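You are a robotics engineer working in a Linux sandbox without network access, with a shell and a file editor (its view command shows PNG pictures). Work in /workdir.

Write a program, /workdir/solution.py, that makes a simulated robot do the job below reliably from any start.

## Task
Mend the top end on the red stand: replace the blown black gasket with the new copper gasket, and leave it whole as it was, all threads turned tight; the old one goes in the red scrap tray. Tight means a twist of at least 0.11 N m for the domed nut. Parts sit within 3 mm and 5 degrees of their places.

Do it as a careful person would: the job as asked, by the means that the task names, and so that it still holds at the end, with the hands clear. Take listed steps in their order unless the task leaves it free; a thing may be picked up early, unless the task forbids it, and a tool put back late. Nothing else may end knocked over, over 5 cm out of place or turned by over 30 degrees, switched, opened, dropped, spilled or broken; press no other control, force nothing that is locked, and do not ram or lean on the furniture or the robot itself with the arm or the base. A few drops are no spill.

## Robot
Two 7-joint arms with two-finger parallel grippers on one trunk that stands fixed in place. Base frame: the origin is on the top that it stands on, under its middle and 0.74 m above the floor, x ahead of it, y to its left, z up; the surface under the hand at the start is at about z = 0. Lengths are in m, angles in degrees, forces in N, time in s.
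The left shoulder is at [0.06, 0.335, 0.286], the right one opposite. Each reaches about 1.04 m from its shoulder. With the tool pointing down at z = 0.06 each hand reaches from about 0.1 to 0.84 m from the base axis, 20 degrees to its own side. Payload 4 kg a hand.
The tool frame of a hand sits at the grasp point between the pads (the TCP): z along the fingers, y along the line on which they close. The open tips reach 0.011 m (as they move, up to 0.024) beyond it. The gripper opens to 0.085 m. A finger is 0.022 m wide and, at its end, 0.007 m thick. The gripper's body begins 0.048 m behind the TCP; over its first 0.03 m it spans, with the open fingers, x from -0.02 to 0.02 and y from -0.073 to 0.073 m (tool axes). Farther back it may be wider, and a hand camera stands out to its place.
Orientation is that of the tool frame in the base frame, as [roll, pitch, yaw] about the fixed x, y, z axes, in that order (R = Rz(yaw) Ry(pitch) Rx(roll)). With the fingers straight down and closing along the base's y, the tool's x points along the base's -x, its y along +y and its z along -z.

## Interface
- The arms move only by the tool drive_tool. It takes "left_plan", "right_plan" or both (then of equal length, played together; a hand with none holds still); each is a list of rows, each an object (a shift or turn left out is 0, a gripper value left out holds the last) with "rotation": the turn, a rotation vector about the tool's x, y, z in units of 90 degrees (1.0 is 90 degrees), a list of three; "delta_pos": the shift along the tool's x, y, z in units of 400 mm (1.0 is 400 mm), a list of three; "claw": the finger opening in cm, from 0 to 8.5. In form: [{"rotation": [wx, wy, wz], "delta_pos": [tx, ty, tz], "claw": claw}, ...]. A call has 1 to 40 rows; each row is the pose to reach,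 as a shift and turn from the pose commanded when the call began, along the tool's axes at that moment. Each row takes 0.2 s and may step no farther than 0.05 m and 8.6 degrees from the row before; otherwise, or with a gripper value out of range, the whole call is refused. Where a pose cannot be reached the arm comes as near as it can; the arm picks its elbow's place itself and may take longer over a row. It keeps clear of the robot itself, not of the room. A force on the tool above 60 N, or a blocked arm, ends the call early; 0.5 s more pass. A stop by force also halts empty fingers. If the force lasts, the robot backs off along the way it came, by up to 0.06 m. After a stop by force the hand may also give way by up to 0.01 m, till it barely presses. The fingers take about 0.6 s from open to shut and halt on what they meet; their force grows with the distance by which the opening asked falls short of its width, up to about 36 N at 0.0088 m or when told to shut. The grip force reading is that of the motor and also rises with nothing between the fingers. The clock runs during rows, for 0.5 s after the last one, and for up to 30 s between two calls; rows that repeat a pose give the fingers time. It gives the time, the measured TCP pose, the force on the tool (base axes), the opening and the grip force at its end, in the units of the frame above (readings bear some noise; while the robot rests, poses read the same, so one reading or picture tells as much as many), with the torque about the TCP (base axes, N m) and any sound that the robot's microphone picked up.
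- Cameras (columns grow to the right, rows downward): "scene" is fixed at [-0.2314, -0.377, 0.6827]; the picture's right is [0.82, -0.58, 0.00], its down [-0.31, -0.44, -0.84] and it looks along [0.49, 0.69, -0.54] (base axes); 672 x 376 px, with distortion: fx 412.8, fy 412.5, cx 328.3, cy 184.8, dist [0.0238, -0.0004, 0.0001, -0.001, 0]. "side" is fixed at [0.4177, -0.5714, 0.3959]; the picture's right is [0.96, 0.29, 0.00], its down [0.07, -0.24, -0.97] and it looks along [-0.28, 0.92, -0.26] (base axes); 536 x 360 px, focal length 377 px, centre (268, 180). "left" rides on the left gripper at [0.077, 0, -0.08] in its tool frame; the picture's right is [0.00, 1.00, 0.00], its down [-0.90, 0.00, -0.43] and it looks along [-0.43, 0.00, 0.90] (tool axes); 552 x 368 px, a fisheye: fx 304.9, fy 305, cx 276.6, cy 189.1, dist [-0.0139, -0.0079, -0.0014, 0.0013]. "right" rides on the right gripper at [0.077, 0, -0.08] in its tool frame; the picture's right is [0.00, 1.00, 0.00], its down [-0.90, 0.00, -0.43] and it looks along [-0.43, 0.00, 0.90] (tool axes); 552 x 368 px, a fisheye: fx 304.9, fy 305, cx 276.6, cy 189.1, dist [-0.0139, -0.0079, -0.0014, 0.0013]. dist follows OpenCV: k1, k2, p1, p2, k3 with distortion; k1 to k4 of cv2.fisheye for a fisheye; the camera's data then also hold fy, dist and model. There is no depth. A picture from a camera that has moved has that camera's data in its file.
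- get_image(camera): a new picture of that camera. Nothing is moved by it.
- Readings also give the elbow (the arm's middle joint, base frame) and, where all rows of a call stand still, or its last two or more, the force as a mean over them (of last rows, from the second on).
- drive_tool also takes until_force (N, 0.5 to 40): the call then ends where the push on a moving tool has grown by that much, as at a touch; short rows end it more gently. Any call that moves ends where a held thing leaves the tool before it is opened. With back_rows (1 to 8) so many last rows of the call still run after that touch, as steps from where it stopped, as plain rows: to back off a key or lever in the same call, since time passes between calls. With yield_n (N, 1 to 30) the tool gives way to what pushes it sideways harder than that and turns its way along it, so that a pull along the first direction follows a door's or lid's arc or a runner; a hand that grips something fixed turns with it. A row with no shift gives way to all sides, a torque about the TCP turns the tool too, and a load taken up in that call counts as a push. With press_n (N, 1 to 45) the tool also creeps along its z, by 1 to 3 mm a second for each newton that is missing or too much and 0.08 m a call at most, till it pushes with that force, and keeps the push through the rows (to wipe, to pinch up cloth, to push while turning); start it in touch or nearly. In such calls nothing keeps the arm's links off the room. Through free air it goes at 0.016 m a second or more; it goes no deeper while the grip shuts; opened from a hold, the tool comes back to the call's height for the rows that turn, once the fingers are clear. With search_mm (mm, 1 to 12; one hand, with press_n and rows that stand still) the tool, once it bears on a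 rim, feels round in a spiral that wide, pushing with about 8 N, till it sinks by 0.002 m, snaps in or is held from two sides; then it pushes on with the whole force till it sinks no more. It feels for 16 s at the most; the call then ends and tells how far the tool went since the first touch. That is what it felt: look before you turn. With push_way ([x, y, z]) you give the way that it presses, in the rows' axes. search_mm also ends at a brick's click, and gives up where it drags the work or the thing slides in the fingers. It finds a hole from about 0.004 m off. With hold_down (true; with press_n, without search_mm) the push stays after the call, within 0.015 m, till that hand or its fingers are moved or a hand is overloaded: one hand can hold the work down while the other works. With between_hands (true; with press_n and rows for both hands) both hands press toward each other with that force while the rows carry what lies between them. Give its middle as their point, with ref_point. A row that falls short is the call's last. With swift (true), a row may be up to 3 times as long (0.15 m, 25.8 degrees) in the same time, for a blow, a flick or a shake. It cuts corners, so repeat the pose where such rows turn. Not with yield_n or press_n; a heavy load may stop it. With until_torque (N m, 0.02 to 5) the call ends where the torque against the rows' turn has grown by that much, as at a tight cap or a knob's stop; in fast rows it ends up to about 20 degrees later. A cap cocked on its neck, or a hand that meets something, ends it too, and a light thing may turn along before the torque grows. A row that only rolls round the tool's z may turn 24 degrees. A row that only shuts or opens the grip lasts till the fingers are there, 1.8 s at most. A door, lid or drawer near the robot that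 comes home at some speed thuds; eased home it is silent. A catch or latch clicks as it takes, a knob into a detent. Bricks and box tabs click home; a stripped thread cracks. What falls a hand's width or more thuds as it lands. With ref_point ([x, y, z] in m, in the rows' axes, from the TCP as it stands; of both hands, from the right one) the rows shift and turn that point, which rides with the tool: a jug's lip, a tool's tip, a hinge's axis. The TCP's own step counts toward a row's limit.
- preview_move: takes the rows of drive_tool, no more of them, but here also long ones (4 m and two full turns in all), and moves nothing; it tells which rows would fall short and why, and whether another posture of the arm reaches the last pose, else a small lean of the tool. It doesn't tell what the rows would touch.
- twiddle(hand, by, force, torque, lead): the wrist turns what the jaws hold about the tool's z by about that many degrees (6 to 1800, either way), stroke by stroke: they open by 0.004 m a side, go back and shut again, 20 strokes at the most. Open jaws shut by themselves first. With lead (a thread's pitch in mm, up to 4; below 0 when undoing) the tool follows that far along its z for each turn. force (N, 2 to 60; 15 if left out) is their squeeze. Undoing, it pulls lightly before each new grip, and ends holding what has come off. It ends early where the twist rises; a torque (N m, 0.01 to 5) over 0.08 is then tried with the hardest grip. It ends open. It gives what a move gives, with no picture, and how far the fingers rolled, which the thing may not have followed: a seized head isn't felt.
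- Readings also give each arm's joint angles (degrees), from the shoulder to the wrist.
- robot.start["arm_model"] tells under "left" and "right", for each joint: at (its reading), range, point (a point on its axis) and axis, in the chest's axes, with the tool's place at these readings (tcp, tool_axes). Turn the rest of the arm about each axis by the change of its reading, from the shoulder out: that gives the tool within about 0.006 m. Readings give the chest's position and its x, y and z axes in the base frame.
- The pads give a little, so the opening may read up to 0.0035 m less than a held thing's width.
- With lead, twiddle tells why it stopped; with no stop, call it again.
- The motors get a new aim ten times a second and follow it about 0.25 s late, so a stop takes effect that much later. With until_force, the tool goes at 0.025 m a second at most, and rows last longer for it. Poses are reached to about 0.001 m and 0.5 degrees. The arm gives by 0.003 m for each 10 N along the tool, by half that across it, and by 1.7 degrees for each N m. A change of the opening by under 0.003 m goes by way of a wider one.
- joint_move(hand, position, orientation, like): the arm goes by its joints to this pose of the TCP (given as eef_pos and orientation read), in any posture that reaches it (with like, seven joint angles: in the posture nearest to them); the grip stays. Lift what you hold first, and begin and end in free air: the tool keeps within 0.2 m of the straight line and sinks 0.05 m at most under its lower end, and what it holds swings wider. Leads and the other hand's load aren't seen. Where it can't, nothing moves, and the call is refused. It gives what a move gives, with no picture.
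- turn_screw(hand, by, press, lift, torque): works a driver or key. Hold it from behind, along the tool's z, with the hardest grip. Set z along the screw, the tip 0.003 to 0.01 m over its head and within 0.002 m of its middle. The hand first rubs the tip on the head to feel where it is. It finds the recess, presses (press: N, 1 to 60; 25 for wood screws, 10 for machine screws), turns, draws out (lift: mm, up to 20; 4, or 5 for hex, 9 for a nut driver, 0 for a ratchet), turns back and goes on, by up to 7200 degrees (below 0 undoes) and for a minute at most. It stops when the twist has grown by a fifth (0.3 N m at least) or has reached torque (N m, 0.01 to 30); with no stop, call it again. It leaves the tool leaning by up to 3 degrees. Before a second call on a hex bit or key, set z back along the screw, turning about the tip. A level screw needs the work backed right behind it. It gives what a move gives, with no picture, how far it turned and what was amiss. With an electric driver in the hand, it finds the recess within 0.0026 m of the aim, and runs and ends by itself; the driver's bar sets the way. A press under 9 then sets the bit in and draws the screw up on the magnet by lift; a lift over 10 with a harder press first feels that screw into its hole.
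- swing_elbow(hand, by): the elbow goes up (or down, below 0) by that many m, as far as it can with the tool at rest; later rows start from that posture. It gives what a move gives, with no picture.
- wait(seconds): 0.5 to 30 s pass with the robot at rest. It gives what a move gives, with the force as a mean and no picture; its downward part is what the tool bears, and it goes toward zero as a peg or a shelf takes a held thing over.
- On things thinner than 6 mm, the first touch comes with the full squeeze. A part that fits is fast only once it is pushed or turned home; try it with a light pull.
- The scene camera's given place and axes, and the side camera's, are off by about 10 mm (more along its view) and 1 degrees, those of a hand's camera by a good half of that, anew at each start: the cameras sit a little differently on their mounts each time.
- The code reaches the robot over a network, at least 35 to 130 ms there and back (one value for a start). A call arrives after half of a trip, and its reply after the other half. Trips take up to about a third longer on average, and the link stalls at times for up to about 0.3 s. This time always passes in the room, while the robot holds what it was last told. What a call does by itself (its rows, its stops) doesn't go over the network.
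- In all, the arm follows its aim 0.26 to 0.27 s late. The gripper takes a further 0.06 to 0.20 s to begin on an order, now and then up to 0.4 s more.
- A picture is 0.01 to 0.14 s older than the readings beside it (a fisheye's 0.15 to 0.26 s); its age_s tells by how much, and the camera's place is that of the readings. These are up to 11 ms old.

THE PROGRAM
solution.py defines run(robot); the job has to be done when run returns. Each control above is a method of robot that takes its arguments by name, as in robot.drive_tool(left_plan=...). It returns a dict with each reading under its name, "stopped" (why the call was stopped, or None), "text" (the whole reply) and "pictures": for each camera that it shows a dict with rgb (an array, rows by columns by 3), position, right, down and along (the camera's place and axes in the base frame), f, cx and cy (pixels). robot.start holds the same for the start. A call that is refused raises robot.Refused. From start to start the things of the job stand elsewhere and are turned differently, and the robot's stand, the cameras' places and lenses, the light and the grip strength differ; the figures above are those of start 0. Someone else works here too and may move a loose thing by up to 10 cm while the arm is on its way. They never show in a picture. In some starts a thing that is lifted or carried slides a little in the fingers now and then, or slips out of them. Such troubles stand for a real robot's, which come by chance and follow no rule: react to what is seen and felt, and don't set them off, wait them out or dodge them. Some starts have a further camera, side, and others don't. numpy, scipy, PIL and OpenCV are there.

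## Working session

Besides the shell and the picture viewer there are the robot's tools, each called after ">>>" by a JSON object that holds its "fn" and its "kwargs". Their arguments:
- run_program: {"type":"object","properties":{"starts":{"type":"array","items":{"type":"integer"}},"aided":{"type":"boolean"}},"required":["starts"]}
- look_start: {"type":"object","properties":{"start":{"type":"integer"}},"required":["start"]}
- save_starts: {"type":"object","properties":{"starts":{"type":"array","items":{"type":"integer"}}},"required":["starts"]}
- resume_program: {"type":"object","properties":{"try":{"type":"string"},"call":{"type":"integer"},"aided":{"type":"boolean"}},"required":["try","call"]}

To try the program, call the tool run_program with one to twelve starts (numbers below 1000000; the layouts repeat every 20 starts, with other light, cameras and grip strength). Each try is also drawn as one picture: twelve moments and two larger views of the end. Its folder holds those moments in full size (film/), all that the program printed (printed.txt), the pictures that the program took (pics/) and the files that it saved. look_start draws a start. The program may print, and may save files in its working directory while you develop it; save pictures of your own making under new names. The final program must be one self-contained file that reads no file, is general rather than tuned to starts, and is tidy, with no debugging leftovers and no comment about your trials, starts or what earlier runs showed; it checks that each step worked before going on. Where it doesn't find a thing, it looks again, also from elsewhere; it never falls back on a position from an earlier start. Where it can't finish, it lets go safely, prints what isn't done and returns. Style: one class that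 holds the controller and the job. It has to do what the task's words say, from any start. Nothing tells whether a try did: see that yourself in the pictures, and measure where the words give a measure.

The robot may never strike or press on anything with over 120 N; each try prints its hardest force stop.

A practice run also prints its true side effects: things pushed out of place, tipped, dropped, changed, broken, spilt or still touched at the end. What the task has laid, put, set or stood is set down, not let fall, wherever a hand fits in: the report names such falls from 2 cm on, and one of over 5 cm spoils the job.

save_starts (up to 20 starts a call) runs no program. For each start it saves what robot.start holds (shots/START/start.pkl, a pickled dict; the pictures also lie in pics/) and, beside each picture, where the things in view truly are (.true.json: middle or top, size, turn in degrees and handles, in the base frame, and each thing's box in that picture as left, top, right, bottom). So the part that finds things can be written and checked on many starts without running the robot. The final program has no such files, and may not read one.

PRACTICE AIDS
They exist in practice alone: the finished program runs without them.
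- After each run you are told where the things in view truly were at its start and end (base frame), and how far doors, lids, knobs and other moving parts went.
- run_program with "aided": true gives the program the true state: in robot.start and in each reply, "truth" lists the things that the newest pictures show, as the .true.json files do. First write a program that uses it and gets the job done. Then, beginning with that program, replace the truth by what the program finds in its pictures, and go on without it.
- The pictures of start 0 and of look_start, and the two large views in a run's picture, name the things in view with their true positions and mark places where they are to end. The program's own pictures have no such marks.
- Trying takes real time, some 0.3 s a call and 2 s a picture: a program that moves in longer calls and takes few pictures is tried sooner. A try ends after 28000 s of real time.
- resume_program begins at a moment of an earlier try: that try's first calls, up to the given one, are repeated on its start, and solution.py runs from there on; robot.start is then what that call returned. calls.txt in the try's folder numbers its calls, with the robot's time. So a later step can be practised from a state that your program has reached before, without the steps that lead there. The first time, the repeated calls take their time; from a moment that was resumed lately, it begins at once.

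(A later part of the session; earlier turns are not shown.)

>>> {"fn": "run_program", "kwargs": {"starts": [173,174,175,176,177,178,179,180,181,182,183,184]}}

```text
start 173: the program ran to its end; ended at 1171 s after 508 calls; force stops 0; side effects: none; picture: runs/034_start173/film.png
truly, at the start (base frame, m): new copper gasket middle [0.405, -0.081, 0.021], turned -99.0 degrees; finned cylinder head middle [0.284, 0.108, 0.129], turned -90.0 degrees; camshaft middle [0.285, 0.115, 0.151], turned -90.0 degrees; rocker carrier middle [0.285, 0.105, 0.162], turned -90.0 degrees; domed nut middle [0.261, 0.134, 0.182], turned -90.0 degrees; domed nut middle [0.309, 0.134, 0.182], turned -90.0 degrees; domed nut middle [0.261, 0.076, 0.182], turned -90.0 degrees; domed nut middle [0.309, 0.076, 0.182], turned -90.0 degrees; blown black gasket middle [0.285, 0.095, 0.097], turned -90.0 degrees; scrap tray top [0.272, -0.085, 0.004], turned -90.0 degrees; wooden gasket rest middle [0.408, -0.066, 0.01], turned -99.0 degrees; red scrap tray middle [0.272, -0.085, 0.012], turned -90.0 degrees; long steel sleeve middle [0.275, -0.255, 0.02], turned -90.0 degrees; black starter ratchet middle [0.35, -0.25, 0.005], turned -90.0 degrees
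truly, at the end (base frame, m): new copper gasket middle [0.286, 0.095, 0.097], turned -90.0 degrees; finned cylinder head middle [0.284, 0.109, 0.129], turned -90.0 degrees; camshaft middle [0.285, 0.115, 0.151], turned -90.0 degrees; rocker carrier middle [0.285, 0.105, 0.162], turned -91.0 degrees; domed nut middle [0.261, 0.134, 0.182], turned 126.0 degrees; domed nut middle [0.309, 0.134, 0.182], turned 92.0 degrees; domed nut middle [0.261, 0.076, 0.182], turned 120.0 degrees; domed nut middle [0.309, 0.076, 0.182], turned 120.0 degrees; blown black gasket middle [0.272, -0.077, 0.005], turned -91.0 degrees; scrap tray top [0.272, -0.085, 0.004], turned -90.0 degrees; red scrap tray middle [0.272, -0.085, 0.012], turned -90.0 degrees; wooden gasket rest middle [0.408, -0.066, 0.01], turned -99.0 degrees; steel parts pan middle [0.415, 0.28, 0.008], turned -90.0 degrees; beige shorts middle [0.138, 0.611, 0.028], its own corners (two of the hem, then the upper outer ends) [[0.063, 0.603, 0.001], [0.153, 0.704, 0.002], [0.103, 0.661, 0.023], [0.237, 0.65, 0.001]], the middle of its top edge [0.199, 0.665, 0.017], 20% lying open; top end leaflet middle [0.603, 0.129, 0.133], turned -86.0 degrees
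nut 1 is tight: 0.23 N m
nut 2 is tight: 0.26 N m
nut 3 is tight: 0.24 N m
nut 4 is tight: 0.27 N m
The top end is mended.

start 174: the program ran to its end; ended at 1182 s after 504 calls; force stops 0; side effects: none; picture: runs/034_start174/film.png
truly, at the start (base frame, m): new copper gasket middle [0.317, 0.022, 0.021], turned -90.0 degrees; finned cylinder head middle [0.184, 0.108, 0.129], turned -90.0 degrees; camshaft middle [0.185, 0.115, 0.151], turned -90.0 degrees; rocker carrier middle [0.185, 0.105, 0.162], turned -90.0 degrees; domed nut middle [0.161, 0.134, 0.182], turned -90.0 degrees; domed nut middle [0.209, 0.134, 0.182], turned -90.0 degrees; domed nut middle [0.161, 0.076, 0.182], turned -90.0 degrees; domed nut middle [0.209, 0.076, 0.182], turned -90.0 degrees; blown black gasket middle [0.185, 0.095, 0.097], turned -90.0 degrees; scrap tray top [0.172, -0.085, 0.004], turned -90.0 degrees; top end leaflet middle [0.518, 0.086, 0.133], turned -90.0 degrees; wooden gasket rest middle [0.317, 0.038, 0.01], turned -90.0 degrees; red scrap tray middle [0.172, -0.085, 0.012], turned -90.0 degrees; ramp plate middle [0.35, -0.25, 0.007], turned -90.0 degrees; steel parts pan middle [0.315, 0.28, 0.008], turned -90.0 degrees; black starter ratchet middle [0.25, -0.25, 0.005], turned -90.0 degrees
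truly, at the end (base frame, m): new copper gasket middle [0.185, 0.095, 0.097], turned -90.0 degrees; finned cylinder head middle [0.184, 0.109, 0.129], turned -90.0 degrees; camshaft middle [0.185, 0.115, 0.151], turned -90.0 degrees; rocker carrier middle [0.184, 0.105, 0.162], turned -90.0 degrees; domed nut middle [0.161, 0.134, 0.182], turned 124.0 degrees; domed nut middle [0.209, 0.134, 0.182], turned 133.0 degrees; domed nut middle [0.161, 0.076, 0.182], turned 137.0 degrees; domed nut middle [0.209, 0.076, 0.182], turned -111.0 degrees; blown black gasket middle [0.172, -0.093, 0.005], turned 89.0 degrees; scrap tray top [0.172, -0.085, 0.004], turned -90.0 degrees; wooden gasket rest middle [0.317, 0.038, 0.01], turned -90.0 degrees; red scrap tray middle [0.172, -0.085, 0.012], turned -90.0 degrees; steel parts pan middle [0.315, 0.28, 0.008], turned -90.0 degrees; beige shorts middle [0.038, 0.611, 0.028], its own corners (two of the hem, then the upper outer ends) [[-0.037, 0.603, 0.001], [0.053, 0.704, 0.002], [0.003, 0.661, 0.023], [0.137, 0.65, 0.001]], the middle of its top edge [0.099, 0.665, 0.017], 20% lying open; top end leaflet middle [0.518, 0.086, 0.133], turned -90.0 degrees
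nut 1 is tight: 0.22 N m
nut 2 is tight: 0.22 N m
nut 3 is tight: 0.21 N m
nut 4 is tight: 0.22 N m
The top end is mended.

start 175: the program ran to its end; ended at 1190 s after 516 calls; force stops 0; side effects: none; picture: runs/034_start175/film.png
truly, at the start (base frame, m): new copper gasket middle [0.341, 0.012, 0.021], turned -99.0 degrees; finned cylinder head middle [0.184, 0.108, 0.129], turned -90.0 degrees; camshaft middle [0.185, 0.115, 0.151], turned -90.0 degrees; rocker carrier middle [0.185, 0.105, 0.162], turned -90.0 degrees; domed nut middle [0.161, 0.134, 0.182], turned -90.0 degrees; domed nut middle [0.209, 0.134, 0.182], turned -90.0 degrees; domed nut middle [0.161, 0.076, 0.182], turned -90.0 degrees; domed nut middle [0.209, 0.076, 0.182], turned -90.0 degrees; blown black gasket middle [0.185, 0.095, 0.097], turned -90.0 degrees; scrap tray top [0.172, -0.085, 0.004], turned -90.0 degrees; folded grey shorts middle [0.342, 0.611, 0.024], turned 1.0 degrees; folded grey shorts middle [0.356, 0.604, 0.008], turned -1.0 degrees; top end leaflet middle [0.519, 0.164, 0.133], turned -91.0 degrees; steel parts pan middle [0.315, 0.28, 0.008], turned -90.0 degrees
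truly, at the end (base frame, m): new copper gasket middle [0.184, 0.095, 0.097], turned -90.0 degrees; finned cylinder head middle [0.184, 0.108, 0.129], turned -90.0 degrees; camshaft middle [0.186, 0.115, 0.151], turned -90.0 degrees; rocker carrier middle [0.185, 0.105, 0.162], turned -90.0 degrees; domed nut middle [0.161, 0.134, 0.182], turned 135.0 degrees; domed nut middle [0.209, 0.134, 0.182], turned 40.0 degrees; domed nut middle [0.161, 0.076, 0.182], turned 114.0 degrees; domed nut middle [0.209, 0.076, 0.182], turned 109.0 degrees; blown black gasket middle [0.174, -0.094, 0.005], turned 90.0 degrees; scrap tray top [0.172, -0.085, 0.004], turned -90.0 degrees; red scrap tray middle [0.172, -0.085, 0.012], turned -90.0 degrees; wooden gasket rest middle [0.343, 0.027, 0.01], turned -99.0 degrees; steel parts pan middle [0.315, 0.28, 0.008], turned -90.0 degrees; beige shorts middle [0.038, 0.611, 0.028], its own corners (two of the hem, then the upper outer ends) [[-0.037, 0.603, 0.001], [0.053, 0.704, 0.002], [0.003, 0.661, 0.023], [0.137, 0.65, 0.001]], the middle of its top edge [0.099, 0.665, 0.017], 20% lying open; top end leaflet middle [0.519, 0.164, 0.133], turned -91.0 degrees
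nut 1 is tight: 0.27 N m
nut 2 is tight: 0.27 N m
nut 3 is tight: 0.33 N m
nut 4 is tight: 0.25 N m
The top end is mended.

start 176: the program ran to its end; ended at 1166 s after 482 calls; force stops 0; side effects: none; picture: runs/034_start176/film.png
truly, at the start (base frame, m): new copper gasket middle [0.346, 0.028, 0.021], turned -92.0 degrees; finned cylinder head middle [0.234, 0.208, 0.129], turned -90.0 degrees; camshaft middle [0.235, 0.215, 0.151], turned -90.0 degrees; rocker carrier middle [0.235, 0.205, 0.162], turned -90.0 degrees; domed nut middle [0.211, 0.234, 0.182], turned -90.0 degrees; domed nut middle [0.259, 0.234, 0.182], turned -90.0 degrees; domed nut middle [0.211, 0.176, 0.182], turned -90.0 degrees; domed nut middle [0.259, 0.176, 0.182], turned -90.0 degrees; blown black gasket middle [0.235, 0.195, 0.097], turned -90.0 degrees; scrap tray top [0.222, 0.015, 0.004], turned -90.0 degrees; wooden gasket rest middle [0.347, 0.043, 0.01], turned -92.0 degrees; top end leaflet middle [0.529, 0.251, 0.133], turned -91.0 degrees; red scrap tray middle [0.222, 0.015, 0.012], turned -90.0 degrees; ramp plate middle [0.4, -0.15, 0.007], turned -90.0 degrees; black starter ratchet middle [0.3, -0.15, 0.005], turned -90.0 degrees; long steel sleeve middle [0.225, -0.155, 0.02], turned -90.0 degrees
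truly, at the end (base frame, m): new copper gasket middle [0.236, 0.195, 0.097], turned -90.0 degrees; finned cylinder head middle [0.234, 0.209, 0.129], turned -90.0 degrees; camshaft middle [0.235, 0.215, 0.151], turned -90.0 degrees; rocker carrier middle [0.234, 0.205, 0.162], turned -90.0 degrees; domed nut middle [0.211, 0.234, 0.182], turned 133.0 degrees; domed nut middle [0.259, 0.234, 0.182], turned 127.0 degrees; domed nut middle [0.211, 0.176, 0.182], turned 132.0 degrees; domed nut middle [0.259, 0.176, 0.182], turned 126.0 degrees; blown black gasket middle [0.223, 0.026, 0.005], turned -91.0 degrees; scrap tray top [0.222, 0.015, 0.004], turned -90.0 degrees; red scrap tray middle [0.222, 0.015, 0.012], turned -90.0 degrees; wooden gasket rest middle [0.347, 0.043, 0.01], turned -92.0 degrees; steel parts pan middle [0.365, 0.38, 0.008], turned -90.0 degrees; top end leaflet middle [0.529, 0.251, 0.133], turned -91.0 degrees; beige shorts middle [0.088, 0.711, 0.028], its own corners (two of the hem, then the upper outer ends) [[0.013, 0.703, 0.001], [0.103, 0.804, 0.002], [0.053, 0.761, 0.023], [0.187, 0.75, 0.001]], the middle of its top edge [0.149, 0.765, 0.017], 20% lying open
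nut 1 is tight: 0.24 N m
nut 2 is tight: 0.21 N m
nut 3 is tight: 0.24 N m
nut 4 is tight: 0.22 N m
The top end is mended.

start 177: the program ran to its end; ended at 1194 s after 488 calls; force stops 0; side effects: none; picture: runs/034_start177/film.png
truly, at the start (base frame, m): new copper gasket middle [0.306, -0.109, 0.021], turned -101.0 degrees; finned cylinder head middle [0.184, 0.108, 0.129], turned -90.0 degrees; camshaft middle [0.185, 0.115, 0.151], turned -90.0 degrees; rocker carrier middle [0.185, 0.105, 0.162], turned -90.0 degrees; domed nut middle [0.161, 0.134, 0.182], turned -90.0 degrees; domed nut middle [0.209, 0.134, 0.182], turned -90.0 degrees; domed nut middle [0.161, 0.076, 0.182], turned -90.0 degrees; domed nut middle [0.209, 0.076, 0.182], turned -90.0 degrees; blown black gasket middle [0.185, 0.095, 0.097], turned -90.0 degrees; scrap tray top [0.172, -0.085, 0.004], turned -90.0 degrees; top end leaflet middle [0.496, 0.034, 0.133], turned -87.0 degrees; steel parts pan middle [0.315, 0.28, 0.008], turned -90.0 degrees; wooden gasket rest middle [0.309, -0.094, 0.01], turned -101.0 degrees; ramp plate middle [0.35, -0.25, 0.007], turned -90.0 degrees
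truly, at the end (base frame, m): new copper gasket middle [0.185, 0.095, 0.097], turned -90.0 degrees; finned cylinder head middle [0.184, 0.109, 0.129], turned -90.0 degrees; camshaft middle [0.185, 0.115, 0.151], turned -90.0 degrees; rocker carrier middle [0.184, 0.105, 0.162], turned -90.0 degrees; domed nut middle [0.161, 0.134, 0.182], turned 137.0 degrees; domed nut middle [0.209, 0.134, 0.182], turned 127.0 degrees; domed nut middle [0.161, 0.076, 0.182], turned 133.0 degrees; domed nut middle [0.209, 0.076, 0.182], turned 126.0 degrees; blown black gasket middle [0.17, -0.093, 0.005], turned 89.0 degrees; scrap tray top [0.172, -0.085, 0.004], turned -90.0 degrees; red scrap tray middle [0.172, -0.085, 0.012], turned -90.0 degrees; steel parts pan middle [0.315, 0.28, 0.008], turned -90.0 degrees; wooden gasket rest middle [0.309, -0.094, 0.01], turned -101.0 degrees; beige shorts middle [0.038, 0.611, 0.028], its own corners (two of the hem, then the upper outer ends) [[-0.037, 0.603, 0.001], [0.053, 0.704, 0.002], [0.003, 0.661, 0.023], [0.137, 0.65, 0.001]], the middle of its top edge [0.099, 0.665, 0.017], 20% lying open; top end leaflet middle [0.496, 0.034, 0.133], turned -87.0 degrees
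nut 1 is tight: 0.24 N m
nut 2 is tight: 0.21 N m
nut 3 is tight: 0.21 N m
nut 4 is tight: 0.24 N m
The top end is mended.

start 178: the program ran to its end; ended at 1275 s after 566 calls; force stops 0; side effects: none; picture: runs/034_start178/film.png
truly, at the start (base frame, m): new copper gasket middle [0.306, -0.068, 0.021], turned -86.0 degrees; finned cylinder head middle [0.184, 0.109, 0.129], turned -90.0 degrees; camshaft middle [0.185, 0.115, 0.151], turned -90.0 degrees; rocker carrier middle [0.185, 0.105, 0.162], turned -90.0 degrees; domed nut middle [0.161, 0.134, 0.182], turned -90.0 degrees; domed nut middle [0.209, 0.134, 0.182], turned -90.0 degrees; domed nut middle [0.161, 0.076, 0.182], turned -90.0 degrees; domed nut middle [0.209, 0.076, 0.182], turned -90.0 degrees; blown black gasket middle [0.185, 0.095, 0.097], turned -90.0 degrees; scrap tray top [0.172, -0.085, 0.004], turned -90.0 degrees; top end leaflet middle [0.49, 0.128, 0.133], turned -93.0 degrees
truly, at the end (base frame, m): new copper gasket middle [0.185, 0.094, 0.097], turned -90.0 degrees; finned cylinder head middle [0.184, 0.108, 0.129], turned -90.0 degrees; camshaft middle [0.185, 0.114, 0.151], turned -90.0 degrees; rocker carrier middle [0.184, 0.105, 0.162], turned -90.0 degrees; domed nut middle [0.161, 0.134, 0.182], turned 103.0 degrees; domed nut middle [0.209, 0.134, 0.182], turned 112.0 degrees; domed nut middle [0.161, 0.076, 0.182], turned 131.0 degrees; domed nut middle [0.209, 0.076, 0.182], turned 127.0 degrees; blown black gasket middle [0.172, -0.091, 0.005], turned 89.0 degrees; scrap tray top [0.172, -0.085, 0.004], turned -90.0 degrees; red scrap tray middle [0.172, -0.085, 0.012], turned -90.0 degrees; wooden gasket rest middle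 [0.305, -0.052, 0.01], turned -86.0 degrees; steel parts pan middle [0.315, 0.28, 0.008], turned -90.0 degrees; beige shorts middle [0.037, 0.611, 0.028], its own corners (two of the hem, then the upper outer ends) [[-0.037, 0.603, 0.001], [0.053, 0.704, 0.002], [0.003, 0.661, 0.023], [0.137, 0.65, 0.001]], the middle of its top edge [0.099, 0.665, 0.017], 20% lying open; top end leaflet middle [0.49, 0.128, 0.133], turned -93.0 degrees
nut 2 is not where it should be: looking for it.
nut 1 is tight: 0.26 N m
nut 2 is tight: 0.25 N m
nut 3 is tight: 0.21 N m
nut 4 is tight: 0.27 N m
The top end is mended.

start 179: the program ran to its end; ended at 1319 s after 612 calls; force stops 0; side effects: none; picture: runs/034_start179/film.png
truly, at the start (base frame, m): new copper gasket middle [0.389, -0.083, 0.021], turned -73.0 degrees; finned cylinder head middle [0.234, 0.108, 0.129], turned -90.0 degrees; camshaft middle [0.235, 0.115, 0.151], turned -90.0 degrees; rocker carrier middle [0.235, 0.105, 0.162], turned -90.0 degrees; domed nut middle [0.211, 0.134, 0.182], turned -90.0 degrees; domed nut middle [0.259, 0.134, 0.182], turned -90.0 degrees; domed nut middle [0.211, 0.076, 0.182], turned -90.0 degrees; domed nut middle [0.259, 0.076, 0.182], turned -90.0 degrees; blown black gasket middle [0.235, 0.095, 0.097], turned -90.0 degrees; scrap tray top [0.222, -0.085, 0.004], turned -90.0 degrees; top end leaflet middle [0.554, 0.035, 0.133], turned -90.0 degrees; wooden gasket rest middle [0.384, -0.069, 0.01], turned -73.0 degrees; red scrap tray middle [0.222, -0.085, 0.012], turned -90.0 degrees; ramp plate middle [0.4, -0.25, 0.007], turned -90.0 degrees; black starter ratchet middle [0.3, -0.25, 0.005], turned -90.0 degrees; long steel sleeve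 middle [0.225, -0.255, 0.02], turned -90.0 degrees
truly, at the end (base frame, m): new copper gasket middle [0.235, 0.095, 0.097], turned -90.0 degrees; finned cylinder head middle [0.234, 0.109, 0.129], turned -90.0 degrees; camshaft middle [0.235, 0.116, 0.151], turned -90.0 degrees; rocker carrier middle [0.235, 0.106, 0.162], turned -90.0 degrees; domed nut middle [0.211, 0.134, 0.182], turned -47.0 degrees; domed nut middle [0.259, 0.134, 0.182], turned 108.0 degrees; domed nut middle [0.211, 0.076, 0.182], turned 124.0 degrees; domed nut middle [0.259, 0.076, 0.182], turned 118.0 degrees; blown black gasket middle [0.223, -0.091, 0.005], turned 90.0 degrees; scrap tray top [0.222, -0.085, 0.004], turned -90.0 degrees; red scrap tray middle [0.222, -0.085, 0.012], turned -90.0 degrees; steel parts pan middle [0.365, 0.28, 0.008], turned -90.0 degrees; wooden gasket rest middle [0.384, -0.069, 0.01], turned -73.0 degrees; beige shorts middle [0.088, 0.611, 0.028], its own corners (two of the hem, then the upper outer ends) [[0.013, 0.603, 0.001], [0.103, 0.704, 0.002], [0.053, 0.661, 0.023], [0.187, 0.65, 0.001]], the middle of its top edge [0.149, 0.665, 0.017], 20% lying open; top end leaflet middle [0.554, 0.035, 0.133], turned -90.0 degrees
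nut 2 is not where it should be: looking for it.
nut 1 is tight: 0.29 N m
nut 2 is tight: 0.23 N m
nut 3 is tight: 0.22 N m
nut 4 is tight: 0.23 N m
The top end is mended.

start 180: the program ran to its end; ended at 1327 s after 591 calls; force stops 0; side effects: none; picture: runs/034_start180/film.png
truly, at the start (base frame, m): new copper gasket middle [0.328, 0.023, 0.021], turned -78.0 degrees; finned cylinder head middle [0.184, 0.209, 0.129], turned -90.0 degrees; camshaft middle [0.185, 0.215, 0.151], turned -90.0 degrees; rocker carrier middle [0.185, 0.205, 0.162], turned -90.0 degrees; domed nut middle [0.161, 0.234, 0.182], turned -90.0 degrees; domed nut middle [0.209, 0.234, 0.182], turned -90.0 degrees; domed nut middle [0.161, 0.176, 0.182], turned -90.0 degrees; domed nut middle [0.209, 0.176, 0.182], turned -90.0 degrees; blown black gasket middle [0.185, 0.195, 0.097], turned -90.0 degrees; scrap tray top [0.172, 0.015, 0.004], turned -90.0 degrees; top end leaflet middle [0.511, 0.147, 0.133], turned -94.0 degrees; wooden gasket rest middle [0.325, 0.039, 0.01], turned -78.0 degrees; ramp plate middle [0.35, -0.15, 0.007], turned -90.0 degrees; steel parts pan middle [0.315, 0.38, 0.008], turned -90.0 degrees
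truly, at the end (base frame, m): new copper gasket middle [0.184, 0.195, 0.097], turned -90.0 degrees; finned cylinder head middle [0.184, 0.209, 0.129], turned -91.0 degrees; camshaft middle [0.185, 0.216, 0.151], turned -91.0 degrees; rocker carrier middle [0.184, 0.205, 0.162], turned -90.0 degrees; domed nut middle [0.161, 0.234, 0.182], turned -99.0 degrees; domed nut middle [0.209, 0.234, 0.182], turned 128.0 degrees; domed nut middle [0.161, 0.176, 0.182], turned 134.0 degrees; domed nut middle [0.209, 0.176, 0.182], turned -52.0 degrees; blown black gasket middle [0.173, 0.025, 0.005], turned -89.0 degrees; scrap tray top [0.172, 0.015, 0.004], turned -90.0 degrees; red scrap tray middle [0.172, 0.015, 0.012], turned -90.0 degrees; wooden gasket rest middle [0.325, 0.039, 0.01], turned -78.0 degrees; steel parts pan middle [0.315, 0.38, 0.008], turned -90.0 degrees; beige shorts middle [0.037, 0.711, 0.028], its own corners (two of the hem, then the upper outer ends) [[-0.037, 0.703, 0.001], [0.053, 0.804, 0.002], [0.003, 0.761, 0.023], [0.137, 0.75, 0.001]], the middle of its top edge [0.099, 0.765, 0.017], 20% lying open; top end leaflet middle [0.511, 0.147, 0.133], turned -94.0 degrees
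nut 1 is not where it should be: looking for it.
nut 1 is tight: 0.28 N m
nut 2 is tight: 0.25 N m
nut 3 is tight: 0.25 N m
nut 4 is tight: 0.24 N m
The top end is mended.

start 181: the program ran to its end; ended at 1164 s after 508 calls; force stops 0; side effects: none; picture: runs/034_start181/film.png
truly, at the start (base frame, m): new copper gasket middle [0.415, -0.07, 0.021], turned -90.0 degrees; finned cylinder head middle [0.284, 0.109, 0.129], turned -90.0 degrees; camshaft middle [0.285, 0.115, 0.151], turned -90.0 degrees; rocker carrier middle [0.285, 0.105, 0.162], turned -90.0 degrees; domed nut middle [0.261, 0.134, 0.182], turned -90.0 degrees; domed nut middle [0.309, 0.134, 0.182], turned -90.0 degrees; domed nut middle [0.261, 0.076, 0.182], turned -90.0 degrees; domed nut middle [0.309, 0.076, 0.182], turned -90.0 degrees; blown black gasket middle [0.285, 0.095, 0.097], turned -90.0 degrees; scrap tray top [0.281, -0.058, 0.004], turned -99.0 degrees; wooden gasket rest middle [0.415, -0.055, 0.01], turned -90.0 degrees; red scrap tray middle [0.281, -0.058, 0.012], turned -99.0 degrees; top end leaflet middle [0.596, 0.035, 0.133], turned -86.0 degrees; long steel sleeve middle [0.275, -0.255, 0.02], turned -90.0 degrees; black starter ratchet middle [0.35, -0.25, 0.005], turned -90.0 degrees; ramp plate middle [0.45, -0.25, 0.007], turned -90.0 degrees
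truly, at the end (base frame, m): new copper gasket middle [0.286, 0.094, 0.097], turned -90.0 degrees; finned cylinder head middle [0.283, 0.109, 0.129], turned -90.0 degrees; camshaft middle [0.284, 0.115, 0.151], turned -90.0 degrees; rocker carrier middle [0.285, 0.106, 0.162], turned -90.0 degrees; domed nut middle [0.261, 0.134, 0.182], turned 127.0 degrees; domed nut middle [0.309, 0.134, 0.182], turned 120.0 degrees; domed nut middle [0.261, 0.076, 0.182], turned 124.0 degrees; domed nut middle [0.309, 0.076, 0.182], turned 120.0 degrees; blown black gasket middle [0.28, -0.048, 0.005], turned -99.0 degrees; scrap tray top [0.281, -0.058, 0.004], turned -99.0 degrees; red scrap tray middle [0.281, -0.058, 0.012], turned -99.0 degrees; wooden gasket rest middle [0.415, -0.055, 0.01], turned -90.0 degrees; steel parts pan middle [0.415, 0.28, 0.008], turned -90.0 degrees; beige shorts middle [0.137, 0.611, 0.028], its own corners (two of the hem, then the upper outer ends) [[0.063, 0.603, 0.001], [0.153, 0.704, 0.002], [0.103, 0.661, 0.023], [0.237, 0.65, 0.001]], the middle of its top edge [0.199, 0.665, 0.017], 20% lying open; top end leaflet middle [0.596, 0.035, 0.133], turned -86.0 degrees
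nut 1 is tight: 0.26 N m
nut 2 is tight: 0.21 N m
nut 3 is tight: 0.20 N m
nut 4 is tight: 0.21 N m
The top end is mended.

start 182: the program ran to its end; ended at 1181 s after 515 calls; force stops 0; side effects: none; picture: runs/034_start182/film.png
truly, at the start (base frame, m): new copper gasket middle [0.308, 0.114, 0.021], turned -104.0 degrees; finned cylinder head middle [0.184, 0.208, 0.129], turned -90.0 degrees; camshaft middle [0.185, 0.215, 0.151], turned -90.0 degrees; rocker carrier middle [0.185, 0.205, 0.162], turned -90.0 degrees; domed nut middle [0.161, 0.234, 0.182], turned -90.0 degrees; domed nut middle [0.209, 0.234, 0.182], turned -90.0 degrees; domed nut middle [0.161, 0.176, 0.182], turned -90.0 degrees; domed nut middle [0.209, 0.176, 0.182], turned -90.0 degrees; blown black gasket middle [0.185, 0.195, 0.097], turned -90.0 degrees; scrap tray top [0.172, 0.015, 0.004], turned -90.0 degrees; top end leaflet middle [0.503, 0.215, 0.133], turned -95.0 degrees; wooden gasket rest middle [0.312, 0.129, 0.01], turned -104.0 degrees; red scrap tray middle [0.172, 0.015, 0.012], turned -90.0 degrees; ramp plate middle [0.35, -0.15, 0.007], turned -90.0 degrees; black starter ratchet middle [0.25, -0.15, 0.005], turned -90.0 degrees; steel parts pan middle [0.315, 0.38, 0.008], turned -90.0 degrees
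truly, at the end (base frame, m): new copper gasket middle [0.186, 0.195, 0.097], turned -90.0 degrees; finned cylinder head middle [0.184, 0.208, 0.129], turned -90.0 degrees; camshaft middle [0.186, 0.215, 0.151], turned -90.0 degrees; rocker carrier middle [0.184, 0.205, 0.162], turned -90.0 degrees; domed nut middle [0.161, 0.234, 0.182], turned -96.0 degrees; domed nut middle [0.209, 0.234, 0.182], turned 134.0 degrees; domed nut middle [0.161, 0.176, 0.182], turned 139.0 degrees; domed nut middle [0.209, 0.176, 0.182], turned 134.0 degrees; blown black gasket middle [0.173, 0.025, 0.005], turned -91.0 degrees; scrap tray top [0.172, 0.015, 0.004], turned -90.0 degrees; wooden gasket rest middle [0.312, 0.129, 0.01], turned -104.0 degrees; red scrap tray middle [0.172, 0.015, 0.012], turned -90.0 degrees; steel parts pan middle [0.315, 0.38, 0.008], turned -90.0 degrees; beige shorts middle [0.038, 0.711, 0.028], its own corners (two of the hem, then the upper outer ends) [[-0.037, 0.703, 0.001], [0.053, 0.804, 0.002], [0.003, 0.761, 0.023], [0.137, 0.75, 0.001]], the middle of its top edge [0.099, 0.765, 0.017], 20% lying open; top end leaflet middle [0.503, 0.215, 0.133], turned -95.0 degrees
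nut 1 is tight: 0.23 N m
nut 2 is tight: 0.22 N m
nut 3 is tight: 0.21 N m
nut 4 is tight: 0.23 N m
The top end is mended.

start 183: the program ran to its end; ended at 1199 s after 500 calls; force stops 0; side effects: none; picture: runs/034_start183/film.png
truly, at the start (base frame, m): new copper gasket middle [0.423, 0.018, 0.021], turned -80.0 degrees; finned cylinder head middle [0.284, 0.108, 0.129], turned -90.0 degrees; camshaft middle [0.285, 0.115, 0.151], turned -90.0 degrees; rocker carrier middle [0.285, 0.105, 0.162], turned -90.0 degrees; domed nut middle [0.261, 0.134, 0.182], turned -90.0 degrees; domed nut middle [0.309, 0.134, 0.182], turned -90.0 degrees; domed nut middle [0.261, 0.076, 0.182], turned -90.0 degrees; domed nut middle [0.309, 0.076, 0.182], turned -90.0 degrees; blown black gasket middle [0.285, 0.095, 0.097], turned -90.0 degrees; scrap tray top [0.272, -0.085, 0.004], turned -90.0 degrees; top end leaflet middle [0.61, 0.064, 0.133], turned -86.0 degrees; wooden gasket rest middle [0.421, 0.034, 0.01], turned -80.0 degrees; red scrap tray middle [0.272, -0.085, 0.012], turned -90.0 degrees
truly, at the end (base frame, m): new copper gasket middle [0.285, 0.095, 0.097], turned -90.0 degrees; finned cylinder head middle [0.285, 0.109, 0.129], turned -90.0 degrees; camshaft middle [0.286, 0.115, 0.151], turned -90.0 degrees; rocker carrier middle [0.284, 0.105, 0.162], turned -90.0 degrees; domed nut middle [0.261, 0.134, 0.182], turned 130.0 degrees; domed nut middle [0.309, 0.134, 0.182], turned 123.0 degrees; domed nut middle [0.261, 0.076, 0.182], turned 128.0 degrees; domed nut middle [0.309, 0.076, 0.182], turned 124.0 degrees; blown black gasket middle [0.272, -0.076, 0.005], turned -91.0 degrees; scrap tray top [0.272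, -0.085, 0.004], turned -90.0 degrees; wooden gasket rest middle [0.421, 0.034, 0.01], turned -80.0 degrees; red scrap tray middle [0.272, -0.085, 0.012], turned -90.0 degrees; steel parts pan middle [0.415, 0.28, 0.008], turned -90.0 degrees; beige shorts middle [0.138, 0.611, 0.028], its own corners (two of the hem, then the upper outer ends) [[0.063, 0.603, 0.001], [0.153, 0.704, 0.002], [0.103, 0.661, 0.023], [0.237, 0.65, 0.001]], the middle of its top edge [0.199, 0.665, 0.017], 20% lying open; top end leaflet middle [0.61, 0.064, 0.133], turned -86.0 degrees
nut 1 is tight: 0.17 N m
nut 2 is tight: 0.17 N m
nut 3 is tight: 0.21 N m
nut 4 is tight: 0.16 N m
The top end is mended.

start 184: the program ran to its end; ended at 1161 s after 509 calls; force stops 0; side effects: none; picture: runs/034_start184/film.png
truly, at the start (base frame, m): new copper gasket middle [0.313, -0.055, 0.021], turned -88.0 degrees; finned cylinder head middle [0.184, 0.108, 0.129], turned -90.0 degrees; camshaft middle [0.185, 0.115, 0.151], turned -90.0 degrees; rocker carrier middle [0.185, 0.105, 0.162], turned -90.0 degrees; domed nut middle [0.161, 0.134, 0.182], turned -90.0 degrees; domed nut middle [0.209, 0.134, 0.182], turned -90.0 degrees; domed nut middle [0.161, 0.076, 0.182], turned -90.0 degrees; domed nut middle [0.209, 0.076, 0.182], turned -90.0 degrees; blown black gasket middle [0.185, 0.095, 0.097], turned -90.0 degrees; scrap tray top [0.172, -0.085, 0.004], turned -90.0 degrees; top end leaflet middle [0.501, 0.054, 0.133], turned -85.0 degrees; wooden gasket rest middle [0.313, -0.039, 0.01], turned -88.0 degrees; steel parts pan middle [0.315, 0.28, 0.008], turned -90.0 degrees; folded grey shorts middle [0.342, 0.611, 0.024], turned 1.0 degrees
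truly, at the end (base frame, m): new copper gasket middle [0.185, 0.094, 0.097], turned -90.0 degrees; finned cylinder head middle [0.184, 0.108, 0.129], turned -90.0 degrees; camshaft middle [0.185, 0.114, 0.151], turned -90.0 degrees; rocker carrier middle [0.184, 0.104, 0.162], turned -90.0 degrees; domed nut middle [0.161, 0.134, 0.182], turned 142.0 degrees; domed nut middle [0.209, 0.134, 0.182], turned 119.0 degrees; domed nut middle [0.161, 0.076, 0.182], turned 139.0 degrees; domed nut middle [0.209, 0.076, 0.182], turned 132.0 degrees; blown black gasket middle [0.171, -0.094, 0.005], turned 90.0 degrees; scrap tray top [0.172, -0.085, 0.004], turned -90.0 degrees; red scrap tray middle [0.172, -0.085, 0.012], turned -90.0 degrees; wooden gasket rest middle [0.313, -0.039, 0.01], turned -88.0 degrees; steel parts pan middle [0.315, 0.28, 0.008], turned -90.0 degrees; beige shorts middle [0.038, 0.611, 0.028], its own corners (two of the hem, then the upper outer ends) [[-0.037, 0.603, 0.001], [0.053, 0.704, 0.002], [0.003, 0.661, 0.023], [0.137, 0.65, 0.001]], the middle of its top edge [0.099, 0.665, 0.017], 20% lying open; top end leaflet middle [0.501, 0.054, 0.133], turned -85.0 degrees
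nut 1 is tight: 0.21 N m
nut 2 is tight: 0.20 N m
nut 3 is tight: 0.18 N m
nut 4 is tight: 0.22 N m
The top end is mended.
```

```bash
cd /workdir; grep -E "left the tool|find_nut\(|still_stands.*False|fetch_nut.*-> False|start_nut.*False|take\(.*False|lower_onto.*False|RAISED" runs/034*/log.txt | cut -c1-260; echo; for s in 183 184; do grep -E "= tighten" runs/034_start$s/log.txt; done
```

```text
runs/034_start178/log.txt:  = still_stands(nut 2) -> False stud=[160.8,134.5,0.0] low=-72.240 high=227.760 place=[295.5,186.5,0.0] centred=True heading=-90.000
runs/034_start178/log.txt:  = find_nut(nut 2 ()) -> [312.9,119.6,0.0]/[0.0,0.0,0.0] 
runs/034_start178/log.txt:  = still_stands(nut 2) -> True stud=[160.8,134.5,0.0] low=-72.240 high=227.760 place=[292.6,171.7,0.0] centred=False heading=60.000
runs/034_start178/log.txt:  = fetch_nut(nut 2) -> False stud=[160.8,134.5,0.0] low=-72.240 high=227.760 place=[292.6,171.7,0.0] centred=False heading=60.000
runs/034_start178/log.txt:  = still_stands(nut 2) -> True stud=[160.8,134.5,0.0] low=-72.240 high=227.760 place=[292.3,172.1,0.0] centred=False heading=60.000
runs/034_start179/log.txt:  = still_stands(nut 2) -> False stud=[210.5,133.9,0.0] low=-77.970 high=222.030 place=[273.4,225.5,0.0] centred=True heading=45.000
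runs/034_start179/log.txt:  = find_nut(nut 2 ()) -> [215.6,249.5,0.0]/[0.0,0.0,15.0] 
runs/034_start179/log.txt:  = still_stands(nut 2) -> True stud=[210.5,133.9,0.0] low=-77.970 high=222.030 place=[273.6,225.6,0.0] centred=False heading=45.000
runs/034_start179/log.txt:  = fetch_nut(nut 2) -> False stud=[210.5,133.9,0.0] low=-77.970 high=222.030 place=[273.6,225.6,0.0] centred=False heading=45.000
runs/034_start179/log.txt:  = still_stands(nut 2) -> True stud=[210.5,133.9,0.0] low=-77.970 high=222.030 place=[273.4,225.4,0.0] centred=False heading=45.000
runs/034_start180/log.txt:  = still_stands(nut 1) -> False stud=[208.7,176.5,0.0] low=-76.361 high=223.639 place=[280.6,116.3,0.0] centred=True heading=-90.000
runs/034_start180/log.txt:  = find_nut(nut 1 ()) -> [339.3,112.5,0.0]/[0.0,0.0,0.0] 
runs/034_start180/log.txt:  = still_stands(nut 1) -> True stud=[208.7,176.5,0.0] low=-76.361 high=223.639 place=[279.9,115.4,0.0] centred=False heading=-90.000
runs/034_start180/log.txt:  = fetch_nut(nut 1) -> False stud=[208.7,176.5,0.0] low=-76.361 high=223.639 place=[279.9,115.4,0.0] centred=False heading=-90.000
runs/034_start180/log.txt:  = still_stands(nut 1) -> True stud=[208.7,176.5,0.0] low=-76.361 high=223.639 place=[279.9,115.1,0.0] centred=False heading=-90.000

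  = tighten(nut 1) -> 0.197 
  = tighten(nut 2) -> 0.180 
  = tighten(nut 3) -> 0.187 
  = tighten(nut 4) -> 0.180 
  = tighten(nut 1) -> 0.173 
  = tighten(nut 2) -> 0.133 
  = tighten(nut 2) -> 0.173 
  = tighten(nut 3) -> 0.213 
  = tighten(nut 4) -> 0.163 
  = tighten(nut 1) -> 0.213 
  = tighten(nut 2) -> 0.197 
  = tighten(nut 3) -> 0.223 
  = tighten(nut 4) -> 0.210 
  = tighten(nut 1) -> 0.207 
  = tighten(nut 2) -> 0.197 
  = tighten(nut 3) -> 0.183 
  = tighten(nut 4) -> 0.223 
```

```bash
cd /workdir; grep -E "tighten" runs/034_start183/log.txt | sed -E 's/J\[.*//' | awk '{print $1,$3,$6,$8,$9,$10}' | tail -95
```

```text
#288 tighten<put_on_nut h141.4 M[-0.02,0.05,0.06] o14.1 g23.9
#289 tighten<put_on_nut h137.4 M[-0.05,-0.04,0.12] o14.1 g24.1
#290 tighten<put_on_nut h133.4 M[0.04,0.03,0.08] o14.1 g24.1
#291 tighten<put_on_nut h129.6 M[-0.01,0.0,0.23] o14.6 g24.4
#292 tighten<put_on_nut h125.6 M[-0.03,-0.02,0.18] o14.6 g23.5
#293 tighten<put_on_nut h121.7 M[-0.02,0.02,0.18] o14.5 g23.9
#294 tighten<put_on_nut h117.6 M[0.04,0.02,0.16] o15.3 g24.2
= 1)    
#336 tighten<put_on_nut h152.5 M[-0.01,-0.01,0.09] o14.2 g24.4
#337 tighten<put_on_nut h148.5 M[-0.04,0.06,0.11] o14.2 g23.7
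#338 tighten<put_on_nut h144.6 M[0.02,-0.07,0.14] o14.2 g23.8
#339 tighten<put_on_nut h140.7 M[0.0,0.12,0.14] o14.3 g23.5
#340 tighten<put_on_nut h136.7 M[-0.03,0.0,0.15] o14.3 g23.3
#341 tighten<put_on_nut h132.8 M[0.04,-0.11,0.22] o14.3 g23.8
#342 tighten<put_on_nut h128.7 M[0.01,0.05,0.15] o14.8 g23.4
#343 tighten<put_on_nut h124.3 M[-0.02,-0.09,0.17] o15.2 g23.7
#344 tighten<put_on_nut h120.5 M[-0.02,-0.01,0.15] o15.6 g24.1
= 2)    
#384 tighten<put_on_nut h131.7 M[-0.09,-0.01,0.15] o14.0 g23.8
#385 tighten<put_on_nut h127.5 M[-0.05,0.05,0.16] o14.6 g23.4
#386 tighten<put_on_nut h123.6 M[0.01,0.05,0.12] o14.6 g23.8
#387 tighten<put_on_nut h119.4 M[-0.01,0.01,0.2] o14.7 g23.7
#388 tighten<put_on_nut h115.7 M[-0.03,-0.01,0.24] o15.1 g24.0
= 3)    
#428 tighten<put_on_nut h136.7 M[-0.04,-0.02,0.18] o13.8 g23.8
#429 tighten<put_on_nut h132.8 M[-0.04,0.09,0.07] o13.8 g23.8
#430 tighten<put_on_nut h129.0 M[0.01,0.09,0.12] o14.3 g23.7
#431 tighten<put_on_nut h124.8 M[0.0,-0.06,0.23] o14.3 g23.7
#432 tighten<put_on_nut h120.7 M[-0.02,-0.05,0.19] o15.2 g24.1
= 4)    
#438 tighten<check_nuts h-174.3 M[-0.09,-0.02,0.18] o14.0 g23.6
#439 tighten<check_nuts h-178.4 M[-0.09,0.05,0.15] o14.3 g24.0
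#440 tighten<check_nuts h177.7 M[-0.05,0.05,0.19] o14.9 g23.6
#441 tighten<check_nuts h173.8 M[-0.02,-0.06,0.16] o15.1 g24.2
= 1)    
#448 tighten<check_nuts h-171.3 M[0.01,-0.02,0.14] o14.5 g23.6
#449 tighten<check_nuts h-175.4 M[-0.12,0.0,0.15] o14.7 g23.6
#450 tighten<check_nuts h-179.7 M[-0.13,-0.02,0.11] o15.1 g23.9
#451 tighten<check_nuts h176.4 M[0.02,0.05,0.12] o15.8 g23.6
#452 tighten<check_nuts h172.3 M[-0.1,0.04,0.1] o16.3 g24.1
#453 tighten<check_nuts h168.5 M[-0.03,-0.03,0.08] o16.3 g23.9
#454 tighten<check_nuts h164.5 M[-0.03,0.02,0.1] o16.3 g24.0
#455 tighten<check_nuts h160.4 M[-0.03,0.0,0.07] o16.3 g23.6
#456 tighten<check_nuts h156.1 M[-0.08,0.0,0.06] o16.3 g24.1
#457 tighten<check_nuts h152.0 M[-0.09,0.04,0.02] o16.3 g23.8
#458 tighten<check_nuts h148.3 M[-0.02,-0.03,-0.02] o15.5 g23.3
#459 tighten<check_nuts h144.0 M[-0.09,-0.03,-0.04] o15.3 g24.6
#460 tighten<check_nuts h140.1 M[0.0,-0.01,-0.05] o15.3 g23.7
#461 tighten<check_nuts h135.8 M[-0.08,-0.01,-0.17] o14.2 g24.0
#462 tighten<check_nuts h132.2 M[-0.06,-0.04,0.03] o13.7 g23.9
#463 tighten<check_nuts h128.5 M[0.02,-0.01,0.14] o14.4 g23.5
#464 tighten<check_nuts h124.3 M[0.02,0.09,0.13] o14.9 g23.7
= 2)    
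#470 tighten<check_nuts h-167.7 M[-0.03,0.03,0.03] o14.2 g24.2
#471 tighten<check_nuts h-171.7 M[-0.02,-0.08,0.17] o14.2 g23.7
#472 tighten<check_nuts h-175.7 M[-0.02,-0.03,0.18] o15.0 g23.5
#473 tighten<check_nuts h-179.6 M[0.01,0.03,0.17] o15.1 g24.2
#474 tighten<check_nuts h176.2 M[-0.08,0.02,0.09] o15.3 g23.7
= 2)    
#482 tighten<check_nuts h-176.6 M[-0.03,0.0,0.12] o14.0 g23.6
#483 tighten<check_nuts h179.8 M[-0.02,-0.05,0.25] o14.5 g23.5
#484 tighten<check_nuts h175.6 M[0.03,-0.04,0.21] o14.8 g23.0
#485 tighten<check_nuts h171.3 M[0.04,0.01,0.18] o15.1 g23.9
= 3)    
#491 tighten<check_nuts h-171.9 M[-0.02,-0.06,0.15] o13.9 g23.8
#492 tighten<check_nuts h-175.3 M[0.0,0.0,0.19] o14.3 g23.8
#493 tighten<check_nuts h-179.7 M[-0.06,-0.01,0.14] o14.6 g24.6
#494 tighten<check_nuts h176.4 M[-0.14,0.03,0.16] o15.0 g24.1
= 4)    
```

```bash
cd /workdir; ls runs/034_start183/ | head; cat runs/034_start183/printed.txt; tail -5 runs/034_start183/calls.txt
```

```text
calls.txt
film
film.png
log.txt
pics
printed.txt
solution.py
state.pkl
v000.pkl
v001.pkl
nut 1 is tight: 0.17 N m
nut 2 is tight: 0.17 N m
nut 3 is tight: 0.21 N m
nut 4 is tight: 0.16 N m
The top end is mended.
496 1196.4 s drive_tool
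497 1196.5 s preview_move
498 1196.6 s preview_move
499 1199.3 s drive_tool
500 1199.4 s get_image
```

```bash
cd /workdir; grep -l "left the tool" runs/02[2-9]*/log.txt runs/03*/log.txt 2>/dev/null; grep -l "slipped" runs/0[23]*/printed.txt; df -h /workdir | tail -1; du -sh runs
```

```text
runs/022_start126/log.txt
runs/022_start130/log.txt
runs/023_start134/log.txt
runs/023_start146/log.txt
runs/024_start133/log.txt
runs/025_start127/log.txt
runs/025_start131/log.txt
runs/025_start133/log.txt
runs/025_start136/log.txt
runs/025_start138/log.txt
runs/025_start140/log.txt
runs/028_start121/log.txt
runs/028_start124/log.txt
runs/028_start137/log.txt
runs/029_start150/log.txt
runs/029_start154/log.txt
runs/031_start164/log.txt
runs/030_start168/printed.txt
runs/030_start170/printed.txt
runs/031_start164/printed.txt
/dev/vda        252G  9.5G   72G  12% /
6.2G	runs
```

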